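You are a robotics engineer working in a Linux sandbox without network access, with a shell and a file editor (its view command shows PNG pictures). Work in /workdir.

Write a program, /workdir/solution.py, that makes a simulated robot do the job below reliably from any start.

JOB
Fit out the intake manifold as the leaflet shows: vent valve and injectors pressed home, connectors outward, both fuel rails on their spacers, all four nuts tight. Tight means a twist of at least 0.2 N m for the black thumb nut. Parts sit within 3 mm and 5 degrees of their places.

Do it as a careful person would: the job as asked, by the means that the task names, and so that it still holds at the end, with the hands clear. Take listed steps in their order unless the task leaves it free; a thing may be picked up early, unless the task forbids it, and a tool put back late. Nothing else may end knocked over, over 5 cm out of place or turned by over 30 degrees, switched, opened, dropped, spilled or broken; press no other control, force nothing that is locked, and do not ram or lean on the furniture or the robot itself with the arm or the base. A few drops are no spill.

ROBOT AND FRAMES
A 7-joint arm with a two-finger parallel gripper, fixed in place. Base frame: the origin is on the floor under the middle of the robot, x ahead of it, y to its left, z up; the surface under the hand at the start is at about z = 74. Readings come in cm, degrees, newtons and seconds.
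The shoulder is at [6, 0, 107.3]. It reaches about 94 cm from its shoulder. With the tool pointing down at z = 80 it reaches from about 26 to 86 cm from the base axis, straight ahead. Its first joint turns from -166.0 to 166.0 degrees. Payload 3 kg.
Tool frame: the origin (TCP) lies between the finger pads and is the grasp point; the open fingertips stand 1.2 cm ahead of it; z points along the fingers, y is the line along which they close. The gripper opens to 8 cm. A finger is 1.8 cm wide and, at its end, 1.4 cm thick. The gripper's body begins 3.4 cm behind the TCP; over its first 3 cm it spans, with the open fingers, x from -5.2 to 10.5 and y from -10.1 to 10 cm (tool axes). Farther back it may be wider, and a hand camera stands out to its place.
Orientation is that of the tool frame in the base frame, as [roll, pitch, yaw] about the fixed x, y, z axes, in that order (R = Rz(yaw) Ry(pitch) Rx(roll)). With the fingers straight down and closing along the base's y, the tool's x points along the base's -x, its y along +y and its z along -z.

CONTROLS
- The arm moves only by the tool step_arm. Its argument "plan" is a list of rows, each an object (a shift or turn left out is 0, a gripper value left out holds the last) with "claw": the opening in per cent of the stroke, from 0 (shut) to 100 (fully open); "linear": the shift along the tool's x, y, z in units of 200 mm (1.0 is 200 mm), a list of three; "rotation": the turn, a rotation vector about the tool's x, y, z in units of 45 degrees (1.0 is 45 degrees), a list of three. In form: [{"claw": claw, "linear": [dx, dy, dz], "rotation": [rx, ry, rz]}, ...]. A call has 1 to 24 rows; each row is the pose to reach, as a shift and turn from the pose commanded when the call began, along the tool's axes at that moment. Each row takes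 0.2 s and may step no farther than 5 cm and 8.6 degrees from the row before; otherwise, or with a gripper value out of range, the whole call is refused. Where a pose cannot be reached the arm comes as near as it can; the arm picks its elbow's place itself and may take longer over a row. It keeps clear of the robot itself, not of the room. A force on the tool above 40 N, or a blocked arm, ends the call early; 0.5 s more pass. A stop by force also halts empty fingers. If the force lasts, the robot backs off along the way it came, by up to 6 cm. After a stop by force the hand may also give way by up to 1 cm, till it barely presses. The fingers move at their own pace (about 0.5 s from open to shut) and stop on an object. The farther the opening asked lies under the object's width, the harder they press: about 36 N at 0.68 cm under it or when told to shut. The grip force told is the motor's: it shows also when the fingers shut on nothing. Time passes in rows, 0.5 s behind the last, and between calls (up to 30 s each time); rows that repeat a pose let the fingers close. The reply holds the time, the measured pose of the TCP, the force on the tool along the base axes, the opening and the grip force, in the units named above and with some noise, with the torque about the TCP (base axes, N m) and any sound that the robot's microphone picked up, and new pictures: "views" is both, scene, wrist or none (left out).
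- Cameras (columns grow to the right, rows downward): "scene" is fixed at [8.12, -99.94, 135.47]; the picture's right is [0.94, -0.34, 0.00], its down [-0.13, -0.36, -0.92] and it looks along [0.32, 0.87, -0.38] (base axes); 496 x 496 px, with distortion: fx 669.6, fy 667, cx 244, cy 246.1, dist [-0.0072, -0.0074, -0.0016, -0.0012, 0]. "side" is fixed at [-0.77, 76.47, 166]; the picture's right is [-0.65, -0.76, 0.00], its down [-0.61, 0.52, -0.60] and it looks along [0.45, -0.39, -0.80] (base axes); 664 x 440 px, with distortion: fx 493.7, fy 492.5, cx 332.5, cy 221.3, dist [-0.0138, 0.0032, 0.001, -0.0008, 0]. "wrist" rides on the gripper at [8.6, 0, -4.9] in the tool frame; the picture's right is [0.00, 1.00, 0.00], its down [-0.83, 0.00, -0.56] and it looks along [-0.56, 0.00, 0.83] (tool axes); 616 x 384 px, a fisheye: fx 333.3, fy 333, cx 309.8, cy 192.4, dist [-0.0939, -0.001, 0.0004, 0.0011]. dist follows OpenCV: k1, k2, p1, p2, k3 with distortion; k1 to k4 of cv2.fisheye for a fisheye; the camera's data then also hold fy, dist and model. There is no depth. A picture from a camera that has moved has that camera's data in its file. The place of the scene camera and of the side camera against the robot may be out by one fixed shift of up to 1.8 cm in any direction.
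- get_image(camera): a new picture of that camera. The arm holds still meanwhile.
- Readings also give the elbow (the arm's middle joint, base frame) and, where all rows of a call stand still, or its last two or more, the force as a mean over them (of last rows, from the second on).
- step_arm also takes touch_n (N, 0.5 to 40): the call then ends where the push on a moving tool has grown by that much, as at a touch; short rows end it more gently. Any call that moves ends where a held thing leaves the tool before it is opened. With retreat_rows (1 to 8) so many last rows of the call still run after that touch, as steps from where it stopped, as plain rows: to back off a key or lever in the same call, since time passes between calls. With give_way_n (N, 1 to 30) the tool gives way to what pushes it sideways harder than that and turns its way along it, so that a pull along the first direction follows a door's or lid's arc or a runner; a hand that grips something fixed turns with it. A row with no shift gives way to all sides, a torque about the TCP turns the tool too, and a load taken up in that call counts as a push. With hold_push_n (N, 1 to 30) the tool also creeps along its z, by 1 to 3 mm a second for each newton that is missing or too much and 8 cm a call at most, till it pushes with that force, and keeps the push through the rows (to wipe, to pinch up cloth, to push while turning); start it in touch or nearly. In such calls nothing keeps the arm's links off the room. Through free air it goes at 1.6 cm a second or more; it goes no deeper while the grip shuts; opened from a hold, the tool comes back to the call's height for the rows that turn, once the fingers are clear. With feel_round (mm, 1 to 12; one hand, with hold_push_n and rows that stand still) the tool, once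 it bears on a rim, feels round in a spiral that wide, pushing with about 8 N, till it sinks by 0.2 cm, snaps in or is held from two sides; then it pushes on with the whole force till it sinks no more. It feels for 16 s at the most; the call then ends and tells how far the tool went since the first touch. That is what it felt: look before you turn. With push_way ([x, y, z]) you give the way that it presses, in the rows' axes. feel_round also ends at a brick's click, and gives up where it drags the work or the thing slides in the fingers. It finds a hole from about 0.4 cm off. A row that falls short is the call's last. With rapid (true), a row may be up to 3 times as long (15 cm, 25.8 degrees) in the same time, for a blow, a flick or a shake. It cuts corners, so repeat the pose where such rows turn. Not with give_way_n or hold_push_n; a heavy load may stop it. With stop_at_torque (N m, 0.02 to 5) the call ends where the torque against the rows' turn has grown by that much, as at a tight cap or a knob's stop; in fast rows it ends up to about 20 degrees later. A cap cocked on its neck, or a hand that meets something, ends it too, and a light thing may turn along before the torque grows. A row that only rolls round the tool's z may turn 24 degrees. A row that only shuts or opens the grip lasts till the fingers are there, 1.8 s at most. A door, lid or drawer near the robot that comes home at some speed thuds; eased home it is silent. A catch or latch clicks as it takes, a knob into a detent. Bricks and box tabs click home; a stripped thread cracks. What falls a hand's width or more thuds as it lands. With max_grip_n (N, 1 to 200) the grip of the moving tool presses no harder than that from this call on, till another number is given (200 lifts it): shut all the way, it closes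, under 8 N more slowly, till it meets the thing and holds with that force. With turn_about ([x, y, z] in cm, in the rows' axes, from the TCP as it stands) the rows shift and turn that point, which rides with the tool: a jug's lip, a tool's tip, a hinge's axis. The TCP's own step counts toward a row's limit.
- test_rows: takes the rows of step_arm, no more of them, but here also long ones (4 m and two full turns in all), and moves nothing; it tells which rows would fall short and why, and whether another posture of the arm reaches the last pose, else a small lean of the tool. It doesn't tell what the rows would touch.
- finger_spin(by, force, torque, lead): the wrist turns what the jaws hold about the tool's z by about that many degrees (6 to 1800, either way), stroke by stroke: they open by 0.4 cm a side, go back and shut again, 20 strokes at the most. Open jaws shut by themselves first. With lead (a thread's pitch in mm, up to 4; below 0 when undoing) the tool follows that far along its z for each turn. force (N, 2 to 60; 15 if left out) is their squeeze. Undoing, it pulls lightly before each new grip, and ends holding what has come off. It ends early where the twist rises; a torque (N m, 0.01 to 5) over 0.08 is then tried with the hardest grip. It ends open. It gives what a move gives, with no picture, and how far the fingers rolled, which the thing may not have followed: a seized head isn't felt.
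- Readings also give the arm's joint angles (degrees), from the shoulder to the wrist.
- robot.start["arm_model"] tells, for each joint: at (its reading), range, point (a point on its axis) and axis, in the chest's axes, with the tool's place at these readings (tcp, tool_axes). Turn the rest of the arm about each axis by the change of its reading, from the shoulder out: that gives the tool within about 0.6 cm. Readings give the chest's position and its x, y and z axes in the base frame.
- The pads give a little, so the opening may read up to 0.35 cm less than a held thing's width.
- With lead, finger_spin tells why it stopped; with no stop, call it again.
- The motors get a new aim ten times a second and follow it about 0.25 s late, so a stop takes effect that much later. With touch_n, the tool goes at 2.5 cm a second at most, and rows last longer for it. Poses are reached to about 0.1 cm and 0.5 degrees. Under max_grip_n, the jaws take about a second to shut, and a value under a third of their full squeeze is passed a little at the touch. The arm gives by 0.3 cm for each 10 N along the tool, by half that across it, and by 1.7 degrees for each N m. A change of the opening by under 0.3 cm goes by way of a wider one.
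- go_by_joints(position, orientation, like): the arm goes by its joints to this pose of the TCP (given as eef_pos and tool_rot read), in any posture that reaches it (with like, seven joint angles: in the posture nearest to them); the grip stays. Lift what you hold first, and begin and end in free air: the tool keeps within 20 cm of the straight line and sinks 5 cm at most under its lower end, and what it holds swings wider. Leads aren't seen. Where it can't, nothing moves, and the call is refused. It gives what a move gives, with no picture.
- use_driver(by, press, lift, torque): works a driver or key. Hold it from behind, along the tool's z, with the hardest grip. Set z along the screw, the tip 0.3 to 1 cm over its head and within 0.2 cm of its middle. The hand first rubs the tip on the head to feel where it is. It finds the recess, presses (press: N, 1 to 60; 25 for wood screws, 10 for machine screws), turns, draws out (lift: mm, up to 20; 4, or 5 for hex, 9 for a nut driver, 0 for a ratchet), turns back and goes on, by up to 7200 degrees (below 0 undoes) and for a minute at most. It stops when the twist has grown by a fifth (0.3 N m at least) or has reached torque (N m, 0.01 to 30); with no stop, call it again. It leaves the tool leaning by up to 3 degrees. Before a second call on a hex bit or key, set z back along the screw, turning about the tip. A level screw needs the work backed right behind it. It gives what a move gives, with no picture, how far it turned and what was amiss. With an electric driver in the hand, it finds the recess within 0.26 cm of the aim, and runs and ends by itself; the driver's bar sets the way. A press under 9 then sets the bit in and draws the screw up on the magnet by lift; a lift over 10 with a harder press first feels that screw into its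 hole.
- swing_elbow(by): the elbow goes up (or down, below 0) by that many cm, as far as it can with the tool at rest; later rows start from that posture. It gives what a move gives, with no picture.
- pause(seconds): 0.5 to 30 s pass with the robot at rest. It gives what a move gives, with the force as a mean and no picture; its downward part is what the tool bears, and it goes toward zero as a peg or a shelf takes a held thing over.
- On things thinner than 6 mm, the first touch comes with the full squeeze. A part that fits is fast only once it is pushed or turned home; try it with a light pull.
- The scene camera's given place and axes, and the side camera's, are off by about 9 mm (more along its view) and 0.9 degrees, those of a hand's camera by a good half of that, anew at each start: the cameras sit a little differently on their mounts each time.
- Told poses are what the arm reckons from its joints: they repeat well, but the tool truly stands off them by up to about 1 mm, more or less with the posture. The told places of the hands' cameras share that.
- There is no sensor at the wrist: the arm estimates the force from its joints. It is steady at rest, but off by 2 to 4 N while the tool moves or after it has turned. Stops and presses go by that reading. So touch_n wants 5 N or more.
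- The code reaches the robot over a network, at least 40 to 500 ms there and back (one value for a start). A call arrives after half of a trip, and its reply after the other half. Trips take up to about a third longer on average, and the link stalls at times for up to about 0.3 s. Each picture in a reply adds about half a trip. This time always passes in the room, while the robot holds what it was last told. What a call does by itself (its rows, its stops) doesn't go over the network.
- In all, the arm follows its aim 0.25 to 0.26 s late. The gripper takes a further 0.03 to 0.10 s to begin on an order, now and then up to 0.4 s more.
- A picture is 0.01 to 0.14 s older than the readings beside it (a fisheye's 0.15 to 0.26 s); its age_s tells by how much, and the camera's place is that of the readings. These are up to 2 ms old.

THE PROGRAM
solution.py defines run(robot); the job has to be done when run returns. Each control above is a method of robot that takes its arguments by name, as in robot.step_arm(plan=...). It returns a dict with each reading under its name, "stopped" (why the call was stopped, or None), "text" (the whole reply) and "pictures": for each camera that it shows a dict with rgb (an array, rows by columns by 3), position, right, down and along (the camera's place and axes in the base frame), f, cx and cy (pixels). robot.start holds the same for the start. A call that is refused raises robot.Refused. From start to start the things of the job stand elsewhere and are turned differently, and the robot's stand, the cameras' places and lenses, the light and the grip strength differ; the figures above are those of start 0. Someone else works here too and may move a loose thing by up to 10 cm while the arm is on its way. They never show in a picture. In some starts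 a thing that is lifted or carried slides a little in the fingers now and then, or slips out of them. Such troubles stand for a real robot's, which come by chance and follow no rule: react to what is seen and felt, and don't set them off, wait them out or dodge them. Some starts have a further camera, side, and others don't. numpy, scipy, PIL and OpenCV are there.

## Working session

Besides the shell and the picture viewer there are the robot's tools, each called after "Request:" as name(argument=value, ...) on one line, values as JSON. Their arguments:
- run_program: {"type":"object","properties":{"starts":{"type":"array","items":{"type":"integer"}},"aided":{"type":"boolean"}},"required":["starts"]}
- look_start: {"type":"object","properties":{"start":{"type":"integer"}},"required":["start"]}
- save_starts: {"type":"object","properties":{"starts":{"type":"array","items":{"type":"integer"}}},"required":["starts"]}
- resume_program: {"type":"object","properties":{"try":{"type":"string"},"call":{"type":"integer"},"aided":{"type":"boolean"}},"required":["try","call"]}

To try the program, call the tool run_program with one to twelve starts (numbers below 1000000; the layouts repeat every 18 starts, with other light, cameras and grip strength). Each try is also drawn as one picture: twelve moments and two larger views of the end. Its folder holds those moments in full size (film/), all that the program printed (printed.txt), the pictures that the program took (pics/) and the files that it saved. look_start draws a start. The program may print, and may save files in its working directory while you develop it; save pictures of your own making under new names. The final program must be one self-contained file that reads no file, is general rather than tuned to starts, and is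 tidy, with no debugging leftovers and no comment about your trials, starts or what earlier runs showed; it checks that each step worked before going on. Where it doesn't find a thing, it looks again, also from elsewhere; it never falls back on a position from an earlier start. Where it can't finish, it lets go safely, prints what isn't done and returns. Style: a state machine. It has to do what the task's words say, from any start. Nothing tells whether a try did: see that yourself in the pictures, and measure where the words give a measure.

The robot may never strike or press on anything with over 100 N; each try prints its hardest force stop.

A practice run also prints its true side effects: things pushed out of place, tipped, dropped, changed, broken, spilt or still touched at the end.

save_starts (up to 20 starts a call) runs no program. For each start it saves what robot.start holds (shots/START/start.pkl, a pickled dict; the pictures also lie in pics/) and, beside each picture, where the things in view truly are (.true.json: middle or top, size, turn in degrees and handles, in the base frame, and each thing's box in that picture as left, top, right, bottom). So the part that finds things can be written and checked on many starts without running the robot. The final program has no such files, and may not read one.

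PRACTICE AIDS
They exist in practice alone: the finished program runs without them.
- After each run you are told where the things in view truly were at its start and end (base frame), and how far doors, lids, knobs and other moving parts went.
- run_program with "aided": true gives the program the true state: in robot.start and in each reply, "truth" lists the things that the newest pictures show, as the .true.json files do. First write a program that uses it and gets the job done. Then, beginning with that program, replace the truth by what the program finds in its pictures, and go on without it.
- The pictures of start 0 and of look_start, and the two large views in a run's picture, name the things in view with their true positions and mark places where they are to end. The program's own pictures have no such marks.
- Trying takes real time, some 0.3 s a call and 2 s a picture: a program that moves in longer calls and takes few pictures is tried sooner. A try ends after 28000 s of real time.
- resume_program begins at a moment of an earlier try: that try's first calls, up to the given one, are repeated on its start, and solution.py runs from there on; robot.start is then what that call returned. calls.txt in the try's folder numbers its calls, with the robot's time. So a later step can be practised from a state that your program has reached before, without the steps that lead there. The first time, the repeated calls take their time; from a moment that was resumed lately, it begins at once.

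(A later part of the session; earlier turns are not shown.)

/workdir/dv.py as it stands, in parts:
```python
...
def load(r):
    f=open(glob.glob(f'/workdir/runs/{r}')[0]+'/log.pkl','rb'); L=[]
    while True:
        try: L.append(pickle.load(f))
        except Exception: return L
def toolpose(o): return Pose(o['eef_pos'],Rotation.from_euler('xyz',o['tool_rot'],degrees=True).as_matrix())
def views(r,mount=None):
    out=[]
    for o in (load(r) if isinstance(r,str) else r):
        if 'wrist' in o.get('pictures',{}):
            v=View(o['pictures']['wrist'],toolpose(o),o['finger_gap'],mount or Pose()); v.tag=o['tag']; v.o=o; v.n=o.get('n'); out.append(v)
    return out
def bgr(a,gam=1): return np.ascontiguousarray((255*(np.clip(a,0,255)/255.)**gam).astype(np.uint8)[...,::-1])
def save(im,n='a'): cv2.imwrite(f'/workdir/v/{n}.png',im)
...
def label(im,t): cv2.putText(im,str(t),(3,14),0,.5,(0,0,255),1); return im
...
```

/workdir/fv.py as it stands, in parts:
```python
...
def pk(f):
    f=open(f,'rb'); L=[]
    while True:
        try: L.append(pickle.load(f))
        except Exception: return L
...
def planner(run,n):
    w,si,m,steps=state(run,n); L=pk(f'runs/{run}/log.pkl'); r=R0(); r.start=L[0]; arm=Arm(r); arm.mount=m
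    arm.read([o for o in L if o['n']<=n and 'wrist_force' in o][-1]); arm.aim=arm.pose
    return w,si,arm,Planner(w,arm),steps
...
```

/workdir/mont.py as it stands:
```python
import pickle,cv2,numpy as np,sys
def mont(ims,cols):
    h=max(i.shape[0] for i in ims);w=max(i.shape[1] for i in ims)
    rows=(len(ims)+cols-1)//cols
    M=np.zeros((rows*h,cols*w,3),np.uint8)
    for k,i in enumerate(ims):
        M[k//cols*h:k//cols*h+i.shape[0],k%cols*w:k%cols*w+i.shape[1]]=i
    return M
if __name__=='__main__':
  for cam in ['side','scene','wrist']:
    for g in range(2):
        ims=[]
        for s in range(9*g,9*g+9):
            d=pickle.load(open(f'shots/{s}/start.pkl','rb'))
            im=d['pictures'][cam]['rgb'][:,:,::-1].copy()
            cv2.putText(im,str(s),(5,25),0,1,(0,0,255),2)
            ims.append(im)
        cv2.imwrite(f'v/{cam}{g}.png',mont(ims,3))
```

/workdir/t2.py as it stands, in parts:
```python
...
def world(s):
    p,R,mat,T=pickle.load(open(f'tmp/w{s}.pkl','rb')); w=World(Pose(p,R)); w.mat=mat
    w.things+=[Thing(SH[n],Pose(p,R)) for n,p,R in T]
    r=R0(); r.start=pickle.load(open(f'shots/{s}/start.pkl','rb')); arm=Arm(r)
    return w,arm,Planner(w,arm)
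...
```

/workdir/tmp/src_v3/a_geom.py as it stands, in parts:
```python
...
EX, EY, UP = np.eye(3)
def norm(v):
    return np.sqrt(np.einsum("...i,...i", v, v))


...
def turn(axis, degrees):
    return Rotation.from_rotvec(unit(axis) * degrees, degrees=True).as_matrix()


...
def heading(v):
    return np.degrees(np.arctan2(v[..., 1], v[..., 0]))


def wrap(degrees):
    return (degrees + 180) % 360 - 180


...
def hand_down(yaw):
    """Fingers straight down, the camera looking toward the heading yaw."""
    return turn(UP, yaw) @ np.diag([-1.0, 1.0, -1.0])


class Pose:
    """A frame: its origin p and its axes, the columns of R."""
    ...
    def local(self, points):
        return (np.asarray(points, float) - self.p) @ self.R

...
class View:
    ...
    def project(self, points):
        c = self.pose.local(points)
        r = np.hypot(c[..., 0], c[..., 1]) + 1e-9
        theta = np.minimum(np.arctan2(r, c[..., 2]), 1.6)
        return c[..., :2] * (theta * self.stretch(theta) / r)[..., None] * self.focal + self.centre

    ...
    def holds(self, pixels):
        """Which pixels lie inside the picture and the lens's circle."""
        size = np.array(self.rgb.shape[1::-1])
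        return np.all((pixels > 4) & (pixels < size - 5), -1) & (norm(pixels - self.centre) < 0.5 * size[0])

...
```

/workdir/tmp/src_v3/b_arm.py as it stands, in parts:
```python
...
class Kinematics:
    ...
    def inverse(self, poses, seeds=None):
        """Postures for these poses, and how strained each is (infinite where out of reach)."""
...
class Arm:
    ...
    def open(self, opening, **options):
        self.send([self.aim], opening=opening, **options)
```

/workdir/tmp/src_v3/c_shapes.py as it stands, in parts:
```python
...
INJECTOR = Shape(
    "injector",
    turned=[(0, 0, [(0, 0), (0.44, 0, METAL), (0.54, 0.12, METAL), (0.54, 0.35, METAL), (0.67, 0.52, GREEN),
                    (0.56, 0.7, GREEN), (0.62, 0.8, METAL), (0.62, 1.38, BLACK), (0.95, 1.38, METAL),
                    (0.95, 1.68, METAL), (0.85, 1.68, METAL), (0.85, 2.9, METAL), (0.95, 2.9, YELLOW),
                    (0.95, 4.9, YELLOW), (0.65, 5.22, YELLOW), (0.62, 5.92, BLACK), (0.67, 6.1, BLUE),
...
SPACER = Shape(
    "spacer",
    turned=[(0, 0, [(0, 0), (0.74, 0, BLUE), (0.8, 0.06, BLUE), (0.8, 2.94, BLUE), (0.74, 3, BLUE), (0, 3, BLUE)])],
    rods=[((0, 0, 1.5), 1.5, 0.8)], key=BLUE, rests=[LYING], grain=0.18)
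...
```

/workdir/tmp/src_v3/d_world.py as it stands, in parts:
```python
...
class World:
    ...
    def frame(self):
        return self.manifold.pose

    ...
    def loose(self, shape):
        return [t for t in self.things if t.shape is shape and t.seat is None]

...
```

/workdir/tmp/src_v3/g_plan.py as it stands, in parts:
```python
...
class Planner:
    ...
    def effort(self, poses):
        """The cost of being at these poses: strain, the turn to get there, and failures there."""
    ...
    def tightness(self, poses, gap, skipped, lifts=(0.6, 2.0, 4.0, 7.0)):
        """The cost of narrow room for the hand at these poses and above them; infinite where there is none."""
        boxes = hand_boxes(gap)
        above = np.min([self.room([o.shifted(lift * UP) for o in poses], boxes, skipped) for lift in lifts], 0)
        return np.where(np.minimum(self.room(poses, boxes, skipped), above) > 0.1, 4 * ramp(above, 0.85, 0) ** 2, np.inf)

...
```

```bash
cd /workdir; cat > t13.py <<'E'
from fv import *
for n in (62,288):
    w,si,arm,pl,steps=planner('016_start6',n)
    print(n,w.frame.p,heading(w.frame.R[:,0]),[s.done for s in steps[1]])
    inj=w.loose(INJECTOR)[0]
    for seat in steps[1][:4]:
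        if seat.done: continue
        home=w.frame@seat.pose; out=[]
        for yaw in (0,90,180,270):
            row=[]
            for sl in (-40,-30,-20,-12,0,12,20,30,40):
                tool=Pose(home(4.4*UP),home.R@hand_down(yaw)@turn(EY,sl)); q,st=arm.chain.inverse([tool])
                row.append('%3.1f/%3.1f'%(pl.effort([tool])[0],pl.tightness([tool],4.5 if yaw%180==0 else 2.9,[inj])[0]))
            print(seat.pose.p[:2],yaw,' '.join(row))
E
python3 t13.py; cat t2.py | head -50
```

```text
62 [40.93 13.98 73.98] -90.0102343987865 [False, False, False, False, False, False, False, False]
[-16.77 -10.2 ] 0 0.3/inf 0.2/1.0 0.2/0.0 0.2/0.0 0.0/0.0 0.0/0.0 0.0/0.0 0.0/0.0 0.0/0.0
[-16.77 -10.2 ] 90 0.2/inf 0.2/inf 0.2/inf 0.2/inf 0.1/3.1 0.2/0.0 0.2/0.0 0.2/0.0 0.1/0.0
[-16.77 -10.2 ] 180 0.9/0.0 1.1/0.0 1.4/0.0 inf/0.0 inf/1.1 inf/1.1 0.2/1.1 0.1/1.1 0.1/inf
[-16.77 -10.2 ] 270 inf/0.0 inf/0.0 inf/0.0 0.2/0.0 0.1/3.1 0.0/inf 0.0/inf 0.0/inf 0.0/inf
[ -5.59 -10.2 ] 0 1.0/inf 1.0/0.0 1.0/0.0 1.3/0.0 1.1/1.1 0.3/1.1 0.1/1.1 0.0/1.1 0.0/inf
[ -5.59 -10.2 ] 90 0.2/inf 0.2/inf 0.2/inf 0.4/inf 1.2/inf 1.3/0.0 0.8/0.0 0.7/0.0 0.9/0.0
[ -5.59 -10.2 ] 180 0.9/inf 1.2/1.0 inf/0.0 inf/0.0 inf/0.0 1.2/0.0 0.9/0.0 0.8/0.0 0.9/0.0
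[ -5.59 -10.2 ] 270 inf/0.0 inf/0.0 inf/0.0 1.3/0.0 1.0/inf 0.2/inf 0.1/inf 0.0/inf 0.0/inf
[  5.59 -10.2 ] 0 inf/inf inf/inf inf/inf inf/inf inf/inf 2.5/inf 1.7/inf 0.7/inf 0.3/0.3
[  5.59 -10.2 ] 90 0.2/inf 0.3/inf 0.5/inf 1.7/inf inf/3.1 inf/0.0 inf/0.0 1.9/0.0 3.4/0.0
[  5.59 -10.2 ] 180 inf/inf inf/inf inf/inf inf/inf inf/inf inf/inf inf/inf inf/inf inf/inf
[  5.59 -10.2 ] 270 inf/0.0 inf/0.0 inf/0.0 inf/0.0 inf/3.1 1.5/inf 0.3/inf 0.1/inf 0.0/inf
[ 16.77 -10.2 ] 0 1.1/0.0 2.0/0.0 inf/0.0 inf/0.0 inf/1.1 inf/1.1 inf/1.1 inf/1.1 1.9/inf
[ 16.77 -10.2 ] 90 0.2/inf 0.3/inf 0.9/inf 2.2/inf inf/inf inf/0.0 inf/0.0 inf/0.0 inf/0.0
[ 16.77 -10.2 ] 180 inf/inf inf/1.0 inf/0.0 inf/0.0 inf/0.0 inf/0.0 inf/0.0 1.9/0.0 0.9/0.0
[ 16.77 -10.2 ] 270 inf/0.0 inf/0.0 inf/0.0 inf/0.0 inf/inf 2.0/inf 0.7/inf 0.1/inf 0.0/inf
288 [40.93 13.98 73.98] -90.0102343987865 [True, True, False, True, True, True, True, True]
[  5.59 -10.2 ] 0 inf/inf inf/inf inf/inf inf/inf inf/inf 2.5/inf 1.7/inf 0.7/inf 0.4/0.3
[  5.59 -10.2 ] 90 0.1/inf 0.2/inf 0.5/inf 1.7/inf inf/3.1 inf/0.0 inf/0.0 1.9/0.0 3.4/0.0
[  5.59 -10.2 ] 180 inf/inf inf/inf inf/inf inf/inf inf/inf inf/inf inf/inf inf/inf inf/inf
[  5.59 -10.2 ] 270 inf/0.0 inf/0.0 inf/0.0 inf/0.0 inf/3.1 1.6/inf 0.4/inf 0.1/inf 0.1/inf
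from dv import *
import time
SH={s.name:s for s in (INJECTOR,VALVE,SPACER,NUT,RAIL,RACK,BOARD,BLOCK,LEAFLET,PEGS)}
class R0: pass
def world(s):
    p,R,mat,T=pickle.load(open(f'tmp/w{s}.pkl','rb')); w=World(Pose(p,R)); w.mat=mat
    w.things+=[Thing(SH[n],Pose(p,R)) for n,p,R in T]
    r=R0(); r.start=pickle.load(open(f'shots/{s}/start.pkl','rb')); arm=Arm(r)
    return w,arm,Planner(w,arm)
def desc(w,o):
    R=w.frame.R.T@o.R
    return 'h%d p%d r%d'%(heading(np.cross(R[:,1],UP)),np.degrees(np.arcsin(R[2,0])),np.degrees(np.arcsin(R[2,1])))
def at(arm,o): arm.aim=arm.pose=o; arm.joints=arm.chain.inverse([o])[0][0]
def rt(pl,goal,gap,t=None,h=None):
    w=pl.world; t0=time.time()
    try: P=pl.route(goal,gap,t,h)
    except Setback as e: return ' NOROUTE'
    dt=time.time()-t0; at(pl.arm,goal); L=w.frame.local(stack(P)[0]); q,st=pl.chain.inverse(P)
    return ' [z%.0f v%.0f%s%s %.1fs]'%(L[:,2].max(),L[len(L)//2,1],' hz%.1f'%pl.hazard(P,t.shape,h) if h else '',' NOREACH%d'%np.isinf(st).sum() if np.isinf(st).any() else '',dt)
if __name__=='__main__':
 for s in (map(int,sys.argv[1:]) if sys.argv[1:] else sorted(int(f[5:-4]) for f in glob.glob('tmp/w*.pkl'))):
  w,arm,pl=world(s); print('start',s); T=time.time(); steps=leaflet_steps(); acc=[]
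  for seats in steps:
    sh=seats[0].shape; acc+=seats
    for t in w.loose(sh):
        t.hemmed=sh is not RAIL and pl.hemmed_in(t,acc)
        if t.hemmed:
            g=pl.grasp(t,[]); print('  hemmed',sh.name,w.frame.local(t.middle).round(0)[:2],g and (round(g.cost,1),desc(w,g.pose)))
            if g and sh is not INJECTOR: at(arm,g.pose); arm.gap=g.width; h=g.pose.inverse()@t.pose; t.pose=pl.free_place(t,h)@h; print('    to',w.frame.local(t.middle).round())
  for seats in steps:
    sh=seats[0].shape
    for t in sorted(w.loose(sh),key=lambda t:norm(t.middle-arm.chain.shoulder) if sh is RAIL else clearance([Pose(t.middle)],PROBE,[w.casting],30.)[0]):
        at(arm,pl.viewpoint(w.frame(8*UP),19))
        t0=time.time(); g=pl.grasp(t,seats); dt=time.time()-t0
        o='  %s %s r%d t%d %.1fs'%(sh.name,w.frame.local(t.middle).round(0)[:2],norm(level(t.middle-arm.chain.shoulder)),angle(t.pose.axis,UP),dt)
        seat=seats[0]
        if g:
            o+=' c%.1f %s z%.1f w%.1f/%.1f %s'%(g.cost,desc(w,g.pose),g.pose.p[2]-w.bench,g.width,g.opening,g.direct); arm.gap=g.width
            o+=rt(pl,g.pose.shifted(-7*g.pose.axis),g.opening); at(arm,g.pose.shifted(3*UP)); h=top_first(sh,g.pose.inverse()@t.pose)
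            if g.direct:
                if sh is RAIL: h=squared(h)
                c,d=pl.righting(t,h,seats); h2=h if d is None else pivoted(h,d); d2=pl.righting(t,h2,seats)[1]; h2=h2 if d2 is None else pivoted(h,d2); p=pl.placing(t,h2,seats); seat=p.seat
                o+=' | %d->%s c%.1f %s %s'%(slant(h),str(d)+'>'+str(d2),c,seat.pose.p[:2].round(),desc(w,p.pose))
                if d is not None:
                    try: P=pl.stroke(t,h,d); o+=rt(pl,P[0],g.width,t,h)
                    except Setback as e: o+=' NOSTROKE'
                o+=rt(pl,p.pose.shifted((seat.depth+2)*UP),g.width,t,h2)
                if sh is NUT:
                    try: pl.coaxial(w.frame(seat.pose.p+2.5*UP),4,[t,w.manifold])
                    except Setback: o+=' NOCOAX'
```

```bash
cd /workdir; ls runs | grep -E "start(2|20|38|56)$"; ls shots | tr '\n' ' '; python3 - <<'E'
import json,glob
for s in (2,20):
    f=glob.glob(f'shots/{s}/pics/*true.json'); T={}
    for x in f:
        d=json.load(open(x)); d=d['things'] if isinstance(d,dict) and 'things' in d else d
        for t in d: T[(t['name'],tuple(t['centre']))]=t
    print(s,[(t['name'][5:9],t['centre'],t.get('yaw'),t.get('tilt')) for t in T.values() if 'rail' in t['name']])
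E
python3 t2.py 2 | cut -c1-200
```

```text
005_start2
0 1 10 11 12 13 14 15 16 17 18 19 2 20 21 22 23 24 25 26 27 28 29 3 30 31 32 33 34 35 4 41 5 59 6 7 8 9 2 [('spac', [56.2, 4.5, 75.5], -76.0, 0), ('spac', [60.8, 3.2, 75.5], -53.0, 0), ('spac', [60.3, -2.5, 75.5], 156.0, 0), ('rail', [58.3, 60.0, 75.2], -43.0, 0), ('rail', [90.0, 27.8, 75.2], -46.0, 0)]
20 [('spac', [56.2, 4.5, 75.5], -76.0, 0), ('spac', [60.8, 3.2, 75.5], -53.0, 0), ('spac', [60.3, -2.5, 75.5], 156.0, 0), ('rail', [58.3, 60.0, 75.2], -43.0, 0), ('rail', [90.0, 27.9, 75.2], -46.0, 0)]
start 2
  hemmed spacer [2. 6.] None
  vent valve [22. 15.] r81 t0 0.9s c0.9 h-119 p9 r0 z3.1 w2.0/3.4 True [z19 v10 0.1s] | -9->None>None c0.1 [6. 0.] h-114 p9 r0 [z15 v-0 hz5.7 0.9s]
  injector [-15. -20.] r36 t89 0.4s c2.2 h65 p9 r0 z1.5 w3.7/5.0 True [z19 v-5 0.1s] | 79->18.0>None c2.0 [17. 10.] h170 p-18 r0 [z12 v-16 hz15.2 1.1s] [z15 v3 hz6.7 0.9s]
  injector [-31.  14.] r71 t90 0.5s c2.2 h48 p9 r0 z1.5 w3.7/5.0 True [z19 v11 0.0s] | 80->18.0>None c2.0 [ 17. -10.] h-10 p-18 r0 [z16 v0 hz7.1 1.0s] [z15 v-1 hz20.0 1.0s]
  injector [-36. -20.] r41 t90 0.5s c2.3 h-149 p0 r0 z1.5 w3.7/5.0 True [z19 v-3 0.0s] | -90->-18.0>None c2.2 [-6. 10.] h-9 p18 r0 [z17 v0 hz7.5 1.0s] [z20 v0 hz8.5 1.1s]
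  injector [-40. -11.] r51 t89 0.6s c9.3 h-165 p0 r0 z1.5 w6.5/8.0 False [z19 v1 0.0s] to [-35.  14.   2.] [z5 v3 hz0.5 0.4s]
  injector [-42.   4.] r65 t89 1.0s c2.5 h-105 p0 r-4 z1.6 w3.6/5.0 True [z19 v8 0.0s] | -89->-18.0>None c2.1 [ -6. -10.] h174 p18 r0 [z17 v0 hz8.9 1.1s] [z20 v0 hz11.4 1.1s]
  injector [-44.  13.] r74 t89 0.8s c2.5 h-132 p-9 r0 z1.5 w3.7/5.0 True [z19 v13 0.0s] | -79->-18.0>None c2.5 [  6. -10.] h169 p18 r0 [z17 v0 hz6.7 1.0s] [z20 v0 hz14.3 1.2s]
  injector [-44. -17.] r48 t90 0.8s c2.7 h-149 p0 r0 z1.5 w3.7/5.0 True [z19 v-0 0.0s] | 90->18.0>-12 c2.8 [ 6. 10.] h170 p11 r0 [z17 v0 hz7.3 1.0s] [z20 v-0 hz9.4 1.2s]
  injector [-46.  -7.] r57 t89 0.7s c2.3 h37 p0 r0 z1.5 w3.7/5.0 True [z19 v4 0.0s] | 89->18.0>0 c2.2 [-17.  10.] h170 p0 r0 [z17 v-0 hz6.9 1.1s] [z20 v-0 hz9.2 1.1s]
  spacer [2. 6.] r65 t0 3.3s NONE
  spacer [ 20. -16.] r54 t0 0.5s c1.0 h75 p-19 r0 z2.4 w1.6/3.0 True [z19 v-1 0.1s] | 20->None>None c0.3 [-11.   8.] h120 p-20 r0 [z19 v0 hz16.0 1.1s]
  spacer [ 16. -18.] r50 t0 0.3s c0.1 h120 p0 r0 z2.4 w1.6/3.0 True [z19 v-6 0.1s] | 0->None>None c0.0 [11. -8.] h129 p0 r0 [z19 v-12 hz11.0 1.1s]
  spacer [ 23. -20.] r54 t0 0.5s c0.0 h74 p0 r0 z2.4 w1.6/3.0 True [z19 v-6 0.0s] | 0->None>None c0.0 [11.  8.] h106 p0 r0 [z19 v-0 hz10.9 1.0s]
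  fuel rail [-22.  23.] r79 t0 0.4s c0.9 h-178 p9 r0 z1.6 w2.1/3.6 True [z19 v14 0.0s] | -9->None>None c0.1 [  0. -10.] h179 p9 r0 [z18 v11 hz14.3 2.0s]
  fuel rail [23. 22.] r88 t0 33.3s NONE
  nut [  8. -18.] r45 t0 0.2s c0.0 h75 p0 r0 z1.9 w2.6/4.0 True [z19 v-6 0.1s] | 0->None>None c0.0 [11. -8.] h78 p0 r0 [z18 v-12 hz11.6 1.4s]
  nut [ 28. -16.] r60 t0 0.5s c0.1 h89 p0 r0 z1.8 w2.6/4.0 True [z19 v-4 0.1s] | 0->None>None c0.0 [-11.   8.] h134 p0 r0 [z18 v0 hz10.7 1.1s]
  nut [33. 13.] r85 t0 7.2s c2.9 h75 p-29 r0 z2.0 w2.6/4.0 True [z19 v11 0.1s] | 29->None>None c0.7 [11.  8.] h84 p-29 r0 [z18 v0 hz7.1 1.2s]
  nut [ 42. -12.] r73 t0 0.6s c0.0 h29 p0 r0 z1.8 w2.6/4.0 True [z19 v-1 0.0s] | 0->None>None c0.0 [-11.  -8.] h84 p0 r0 [z18 v-0 hz9.1 1.0s]
  total 96 s
```

```bash
cd /workdir; cat dv.py | head -60; cat > t14.py <<'E'
from t2 import *
w,arm,pl=world(2); V=views('005_start2'); sp=min(w.loose(SPACER),key=lambda t:norm(t.middle-w.frame.p)); print(w.frame.local(sp.middle),len(V))
ims=[]
for v in V:
    px=v.project(sp.middle)
    if v.holds(px) and norm(v.pose.p-sp.middle)<48:
        c=px.astype(int); im=cv2.getRectSubPix(v.rgb,(120,120),(float(px[0]),float(px[1]))); ims.append(label(cv2.resize(bgr(im,.7),(360,360),interpolation=cv2.INTER_CUBIC),str(w.frame.local(v.pose.p).round())))
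save(mont(ims[:6],3))
E
python3 t14.py
```

```text
"""dev helpers: load logs as Views using the src modules"""
import sys,glob,pickle,types,os,cv2,numpy as np
from mont import mont
np.set_printoptions(precision=2,suppress=True,linewidth=170)
S=types.ModuleType('S'); sys.modules['S']=S; S.LOG=sys.stdout; S.note=lambda *a,**k:print(*a)
for f in sorted(glob.glob('/workdir/src/*.py')): exec(compile(open(f).read(),f,'exec'),S.__dict__)
globals().update({k:v for k,v in S.__dict__.items() if not k.startswith('__')})
def load(r):
    f=open(glob.glob(f'/workdir/runs/{r}')[0]+'/log.pkl','rb'); L=[]
    while True:
        try: L.append(pickle.load(f))
        except Exception: return L
def toolpose(o): return Pose(o['eef_pos'],Rotation.from_euler('xyz',o['tool_rot'],degrees=True).as_matrix())
def views(r,mount=None):
    out=[]
    for o in (load(r) if isinstance(r,str) else r):
        if 'wrist' in o.get('pictures',{}):
            v=View(o['pictures']['wrist'],toolpose(o),o['finger_gap'],mount or Pose()); v.tag=o['tag']; v.o=o; v.n=o.get('n'); out.append(v)
    return out
def bgr(a,gam=1): return np.ascontiguousarray((255*(np.clip(a,0,255)/255.)**gam).astype(np.uint8)[...,::-1])
def save(im,n='a'): cv2.imwrite(f'/workdir/v/{n}.png',im)
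def plane(v,c,w,h,res,ex,ey,grid=0,gam=0.7):
    u=(np.arange(int(w/res)+1)*res-w/2); t=(np.arange(int(h/res)+1)*res-h/2)
    im=bgr(v.sample(v.project(np.array(c)+u[None,:,None]*np.array(ex)+t[:,None,None]*np.array(ey))),gam)
    if grid:
        for a in np.arange(-int(w/2/grid),int(w/2/grid)+1)*grid:
            for b in np.arange(-int(h/2/grid),int(h/2/grid)+1)*grid:
                cv2.circle(im,(int(round((a+w/2)/res)),int(round((b+h/2)/res))),2 if a==0 or b==0 else 1,(255,0,255),-1)
    return im
def label(im,t): cv2.putText(im,str(t),(3,14),0,.5,(0,0,255),1); return im
SUR={int(d.split('start')[1]):os.path.basename(d) for d in glob.glob('/workdir/runs/00[56]_start*')}
SUR=dict(sorted(SUR.items()))
def P6(x): return Pose(x[:3],Rotation.from_rotvec(x[3:6],degrees=True).as_matrix())
def survey(s):
    x=pickle.load(open('/workdir/cals.pkl','rb'))[s]
    return views(SUR[s],P6(x)),Pose(x[6:9],turn(UP,x[9]))
def overlay(si,shape,pose,v,skipped=(),size=300,half=None,gam=.75,im=None):
    pts,n,miss,w=si.edges(shape,pose,v,0.15,skipped); u=v.project(pts); c=v.project(pose(shape.middle))
    half=half or max(20,1.15*abs(v.project(pose(shape.points))-c).max()); k=size/2/half
    A=np.array([[k,0,size/2-k*c[0]],[0,k,size/2-k*c[1]]])
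    im=cv2.warpAffine(bgr(v.rgb*si.gain,gam),A,(size,size),flags=cv2.INTER_CUBIC)
    for p,m,ww in zip(u@A[:,:2].T+A[:,2],miss,w): cv2.circle(im,(int(p[0]*16),int(p[1]*16)),12,(255,0,255) if ww>.3 and abs(m)<1.5 else (0,0,255),-1,cv2.LINE_AA,4)
    return im
def scene(s):
    x=pickle.load(open('/workdir/cals2.pkl','rb'))[s]
    V=[v for v in views(SUR[s],P6(x)) if v.tag!='shut']; w=World(Pose(x[6:9],turn(UP,x[9])))
    return V,w,Sight(w,[v for v in V if v.tag=='scan2'][0]),P6(x)
[1.8  5.97 1.44] 15
```

View /workdir/v/a.png

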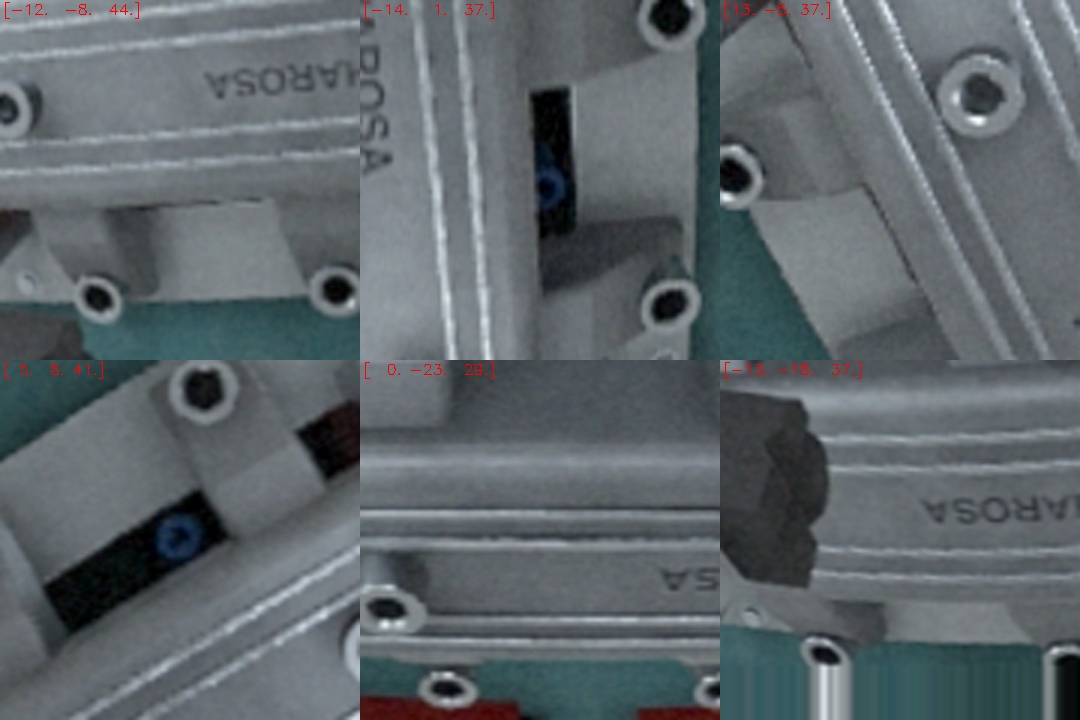

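```bash
cd /workdir; cat > t15.py <<'E'
from fv import *
import re
for d in sorted(glob.glob('runs/01[56]*')):
    L=pk(d+'/log.pkl'); lines=[l for l in open(d+'/log.txt') if not l.startswith('  #')]
    ch=[(lines[i-1],next(x for x in lines[i:] if x.startswith('check'))) for i,l in enumerate(lines) if l.startswith('== ADJUST inj')]
    G=[i for i,o in enumerate(L) if o['tag']=='ADJUST' and 'max_grip_n' in o['args'] and o['finger_gap']<1.45]
    for i,(a,b) in zip(G,ch):
        y=lambda o:heading(toolpose(o).R[:,0]); j=i+1
        while L[j]['grip_force']>5: j+=1
        f=lambda l:re.findall(r'\[(.*?)\]',l)[1].split()[2]+' '+(l.split()[-1].split('/')[0] if 'TRUE' in l else '?')
        print(d[5:],L[i]['n'],'g%.0f'%L[i]['grip_force'],L[i]['finger_gap'],f(a),'->',f(b),'turned',[round(float(wrap(y(L[k])-y(L[i]))),1) for k in (i+1,j-1,j)],'F',L[i]['wrist_force'][:2],*[L[k].get('heard','') for k in range(i,j+2)])
E
python3 t15.py | sed 's/  */ /g'
```

```text
015_start1 221 g21 1.28 -3. y-47.0 -> -1.4 y-45.0 turned [2.5, 2.9, 3.0] F [0.9, -1.2] pop snap 
015_start1 438 g21 1.28 -2.9 y133.0 -> -0.1 y133.0 turned [2.9, 3.0, 3.0] F [-0.2, 1.5] pop snap 
015_start13 143 g23 1.24 -3.4 y89.0 -> -2.9 y89.0 turned [3.4, 3.5, 3.5] F [1.7, -4.4] 
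015_start13 155 g23 1.27 -2.9 y89.0 -> -1. y91.0 turned [3.0, 3.0, 3.0] F [1.0, -1.2] pop snap 
015_start14 103 g22 1.25 7.8 y144.0 -> 8.2 y144.0 turned [-7.6, -7.7, -7.8] F [-1.9, 1.9] 
015_start14 116 g22 1.25 8.2 y144.0 -> 8.4 y144.0 turned [-7.8, -7.9, -7.9] F [-0.2, 1.6] 
015_start14 129 g22 1.23 8.4 y144.0 -> 0.6 y136.0 turned [-8.6, -8.6, -8.6] F [-0.8, 0.4] 
015_start15 119 g40 1.22 -3.5 y-93.0 -> -0.6 y-90.0 turned [3.3, 3.3, 3.3] F [-0.5, 1.9] 
015_start15 155 g40 1.22 2.8 y93.0 -> 0.7 y91.0 turned [-2.5, -2.5, -2.5] F [-1.7, 0.0] 
015_start15 194 g40 1.22 -2.9 y-93.0 -> -1.3 y-91.0 turned [2.7, 2.7, 2.7] F [0.9, -1.7] 
015_start16 165 g35 1.22 -10.8 y124.0 -> 0. y134.0 turned [10.8, 10.7, 10.7] F [0.2, 1.4] 
015_start17 411 g24 1.24 2.7 y93.0 -> 2.1 y92.0 turned [-2.5, -2.5, -2.5] F [-0.1, -0.3] 
015_start7 118 g33 1.21 3.4 y139.0 -> 0.8 y136.0 turned [-3.5, -3.5, -3.5] F [0.4, 1.0] 
015_start8 157 g44 1.24 -11. y-56.0 -> 0. y-45.0 turned [11.0, 11.0, 11.0] F [0.1, 3.0] pop snap 
015_start8 195 g44 1.24 -3.4 y-48.0 -> -0. y-45.0 turned [3.7, 3.6, 3.6] F [0.8, -2.4] pop snap 
016_start0 67 g36 1.24 2.9 y92.0 -> -0.4 y90.0 turned [-2.7, -2.8, -2.7] F [0.9, -0.3] snap 
016_start10 93 g28 1.25 2.2 y93.0 -> -1. y91.0 turned [-2.3, -2.4, -2.4] F [0.0, -1.0] snap 
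016_start10 133 g28 1.23 3.2 y-87.0 -> 3.1 y-87.0 turned [-2.9, -3.0, -3.0] F [0.7, -0.7] 
016_start10 145 g28 1.23 3.1 y-87.0 -> 3. y-87.0 turned [-3.1, -3.2, -3.2] F [0.0, -1.1] 
016_start10 157 g27 1.23 3. y-87.0 -> 3.1 y-87.0 turned [-3.2, -3.2, -3.2] F [2.5, 1.1] 
016_start10 170 g28 1.23 3.1 y-87.0 -> 3.8 y-87.0 turned [-3.0, -3.2, -3.2] F [2.2, 2.6] 
016_start10 464 g28 1.23 3.3 y94.0 -> 4.1 y94.0 turned [-3.0, -3.1, -3.1] F [1.6, 0.5] 
016_start10 477 g28 1.22 4.1 y94.0 -> 2.9 y94.0 turned [-4.0, -4.0, -4.0] F [-0.9, 0.2] 
016_start10 489 g28 1.23 2.9 y94.0 -> 2.3 y94.0 turned [-2.8, -2.8, -2.9] F [-0.5, 4.3] 
016_start11 85 g39 1.25 4. y-131.0 -> 0.6 y-134.0 turned [-3.6, -3.6, -3.6] F [-0.6, -2.5] 
016_start11 123 g39 1.22 -3. y42.0 -> -1.6 y42.0 turned [2.9, 2.9, 3.0] F [-0.1, 0.3] 
016_start11 215 g39 1.19 3. y47.0 -> -0.2 y44.0 turned [-3.0, -2.9, -2.9] F [0.3, -0.9] 
016_start11 293 g39 1.22 -2.8 y-138.0 -> -2.9 y-138.0 turned [2.6, 2.7, 2.6] F [0.8, -0.9] 
016_start11 305 g39 1.22 -2.9 y-138.0 -> -1.8 y-137.0 turned [3.1, 3.2, 3.3] F [-0.4, -0.6] 
016_start11 428 g39 1.25 -2.7 y43.0 -> 1.1 y45.0 turned [2.7, 2.7, 2.7] F [-0.9, -0.8] pop snap 
016_start11 525 g39 1.25 -1.5 y-137.0 -> 0. y-135.0 turned [1.5, 1.5, 1.5] F [0.9, 1.1] pop snap 
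016_start12 208 g43 1.21 3.3 y138.0 -> 1.7 y136.0 turned [-3.0, -3.1, -2.9] F [3.8, -1.4] pop snap pop 
016_start12 220 g43 1.23 1.7 y136.0 -> -0.6 y134.0 turned [-1.9, -2.0, -2.0] F [0.3, 0.6] snap 
016_start12 300 g43 1.21 -3. y-48.0 -> -0.2 y-45.0 turned [3.0, 2.9, 2.9] F [1.9, -0.1] 
016_start12 364 g43 1.23 3.6 y137.0 -> -0.2 y134.0 turned [-3.5, -3.5, -3.5] F [2.5, 0.4] pop snap 
016_start12 449 g43 1.21 3.5 y138.0 -> 0.1 y135.0 turned [-3.6, -3.7, -3.7] F [0.7, -2.7] 
016_start3 117 g34 1.25 -3.1 y42.0 -> -0.5 y46.0 turned [3.2, 3.3, 3.2] F [3.5, 1.8] pop snap 
016_start4 302 g42 1.2 -2.9 y133.0 -> 0.6 y136.0 turned [2.6, 2.6, 2.6] F [-2.5, 1.3] pop snap 
016_start4 406 g42 1.21 -2.7 y132.0 -> -0.9 y132.0 turned [2.5, 2.6, 2.6] F [-1.4, 0.3] 
016_start6 93 g25 1.26 3.3 y93.0 -> 0.5 y90.0 turned [-3.2, -3.2, -3.2] F [0.0, 2.0] pop snap 
016_start6 188 g26 1.24 -3.7 y-93.0 -> -0.9 y-89.0 turned [3.6, 3.5, 3.5] F [1.0, -3.6] 
016_start9 92 g30 1.23 3. y138.0 -> 3.4 y138.0 turned [-2.8, -2.9, -3.0] F [-2.4, 2.4] 
016_start9 107 g30 1.23 3.4 y138.0 -> 2.5 y138.0 turned [-3.1, -3.2, -3.2] F [-0.1, 0.2] 
016_start9 145 g30 1.23 2.8 y138.0 -> 0.3 y135.0 turned [-2.7, -2.6, -2.6] F [-1.5, 0.6] 
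016_start9 328 g30 1.23 -2.4 y132.0 -> -0.6 y134.0 turned [2.2, 2.1, 2.1] F [-3.5, -0.4] snap 
016_start9 414 g31 1.23 2.7 y138.0 -> 0.3 y136.0 turned [-2.6, -2.8, -2.8] F [-2.0, 2.5] 
```

```bash
cd /workdir && ls && wc -l src/* && cat build.sh && cat ed.py
```

```text
P0.npy
P1.npy
__pycache__
an.py
build.sh
cal0.npy
cals.pkl
cals2.pkl
dv.py
ed.py
ex
fv.py
fv2.py
g1.py
g10.py
g11.py
g12.py
g13.py
g14.py
g15.py
g16.py
g17.py
g18.py
g19.py
g2.py
g20.py
g21.py
g22.py
g23.py
g24.py
g3.py
g4.py
g5.py
g6.py
g7.py
g8.py
g9.py
geo.py
lg.sh
ls.py
mont.py
pics
pr.py
pv.py
runs
sh.py
shots
shp.py
solution.py
src
st.py
st2.py
start0
sv.py
t1.py
t10.py
t11.py
t12.py
t13.py
t14.py
t15.py
t2.py
t3.py
t4.py
t5.py
t6.py
t7.py
t8.py
t9.py
tb.py
tmp
tr.py
v
   197 src/a_geom.py
   156 src/b_arm.py
   202 src/c_shapes.py
   153 src/d_world.py
   173 src/e_vision.py
   284 src/f_survey.py
   395 src/g_plan.py
   245 src/h_hand.py
   265 src/i_job.py
  2070 total
#!/bin/bash
# build.sh dev ['extra python'] | build.sh final
cd /workdir
if [ "$1" = dev ]; then cat src/*.py ex/dev.py ex/devrun.py > solution.py; echo -e "$2" >> solution.py
else cat src/*.py | grep -v '#dev$' > solution.py; fi
python3 -m py_compile solution.py && wc -l solution.py
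def sub(p,*pairs):
    p='/workdir/src/'+p if '/' not in p else p; s=open(p).read()
    for a,b in zip(pairs[::2],pairs[1::2]):
        assert s.count(a)==1,(s.count(a),a); s=s.replace(a,b)
    open(p,'w').write(s)
def fn(p,name,new):
    """replace a def (method or function) by new text"""
    import re
    p='/workdir/src/'+p; s=open(p).read(); m=list(re.finditer(r'^( *)def %s\('%name,s,re.M)); assert len(m)==1,(name,len(m)); m=m[0]
    e=re.compile(r'\n+(?= {0,%d}\S)|\n*\Z'%len(m[1])).search(s,m.end())
    open(p,'w').write((s[:m.start()]+new.strip('\n') if new.strip() else s[:m.start()].rstrip('\n'))+s[e.start():])
```

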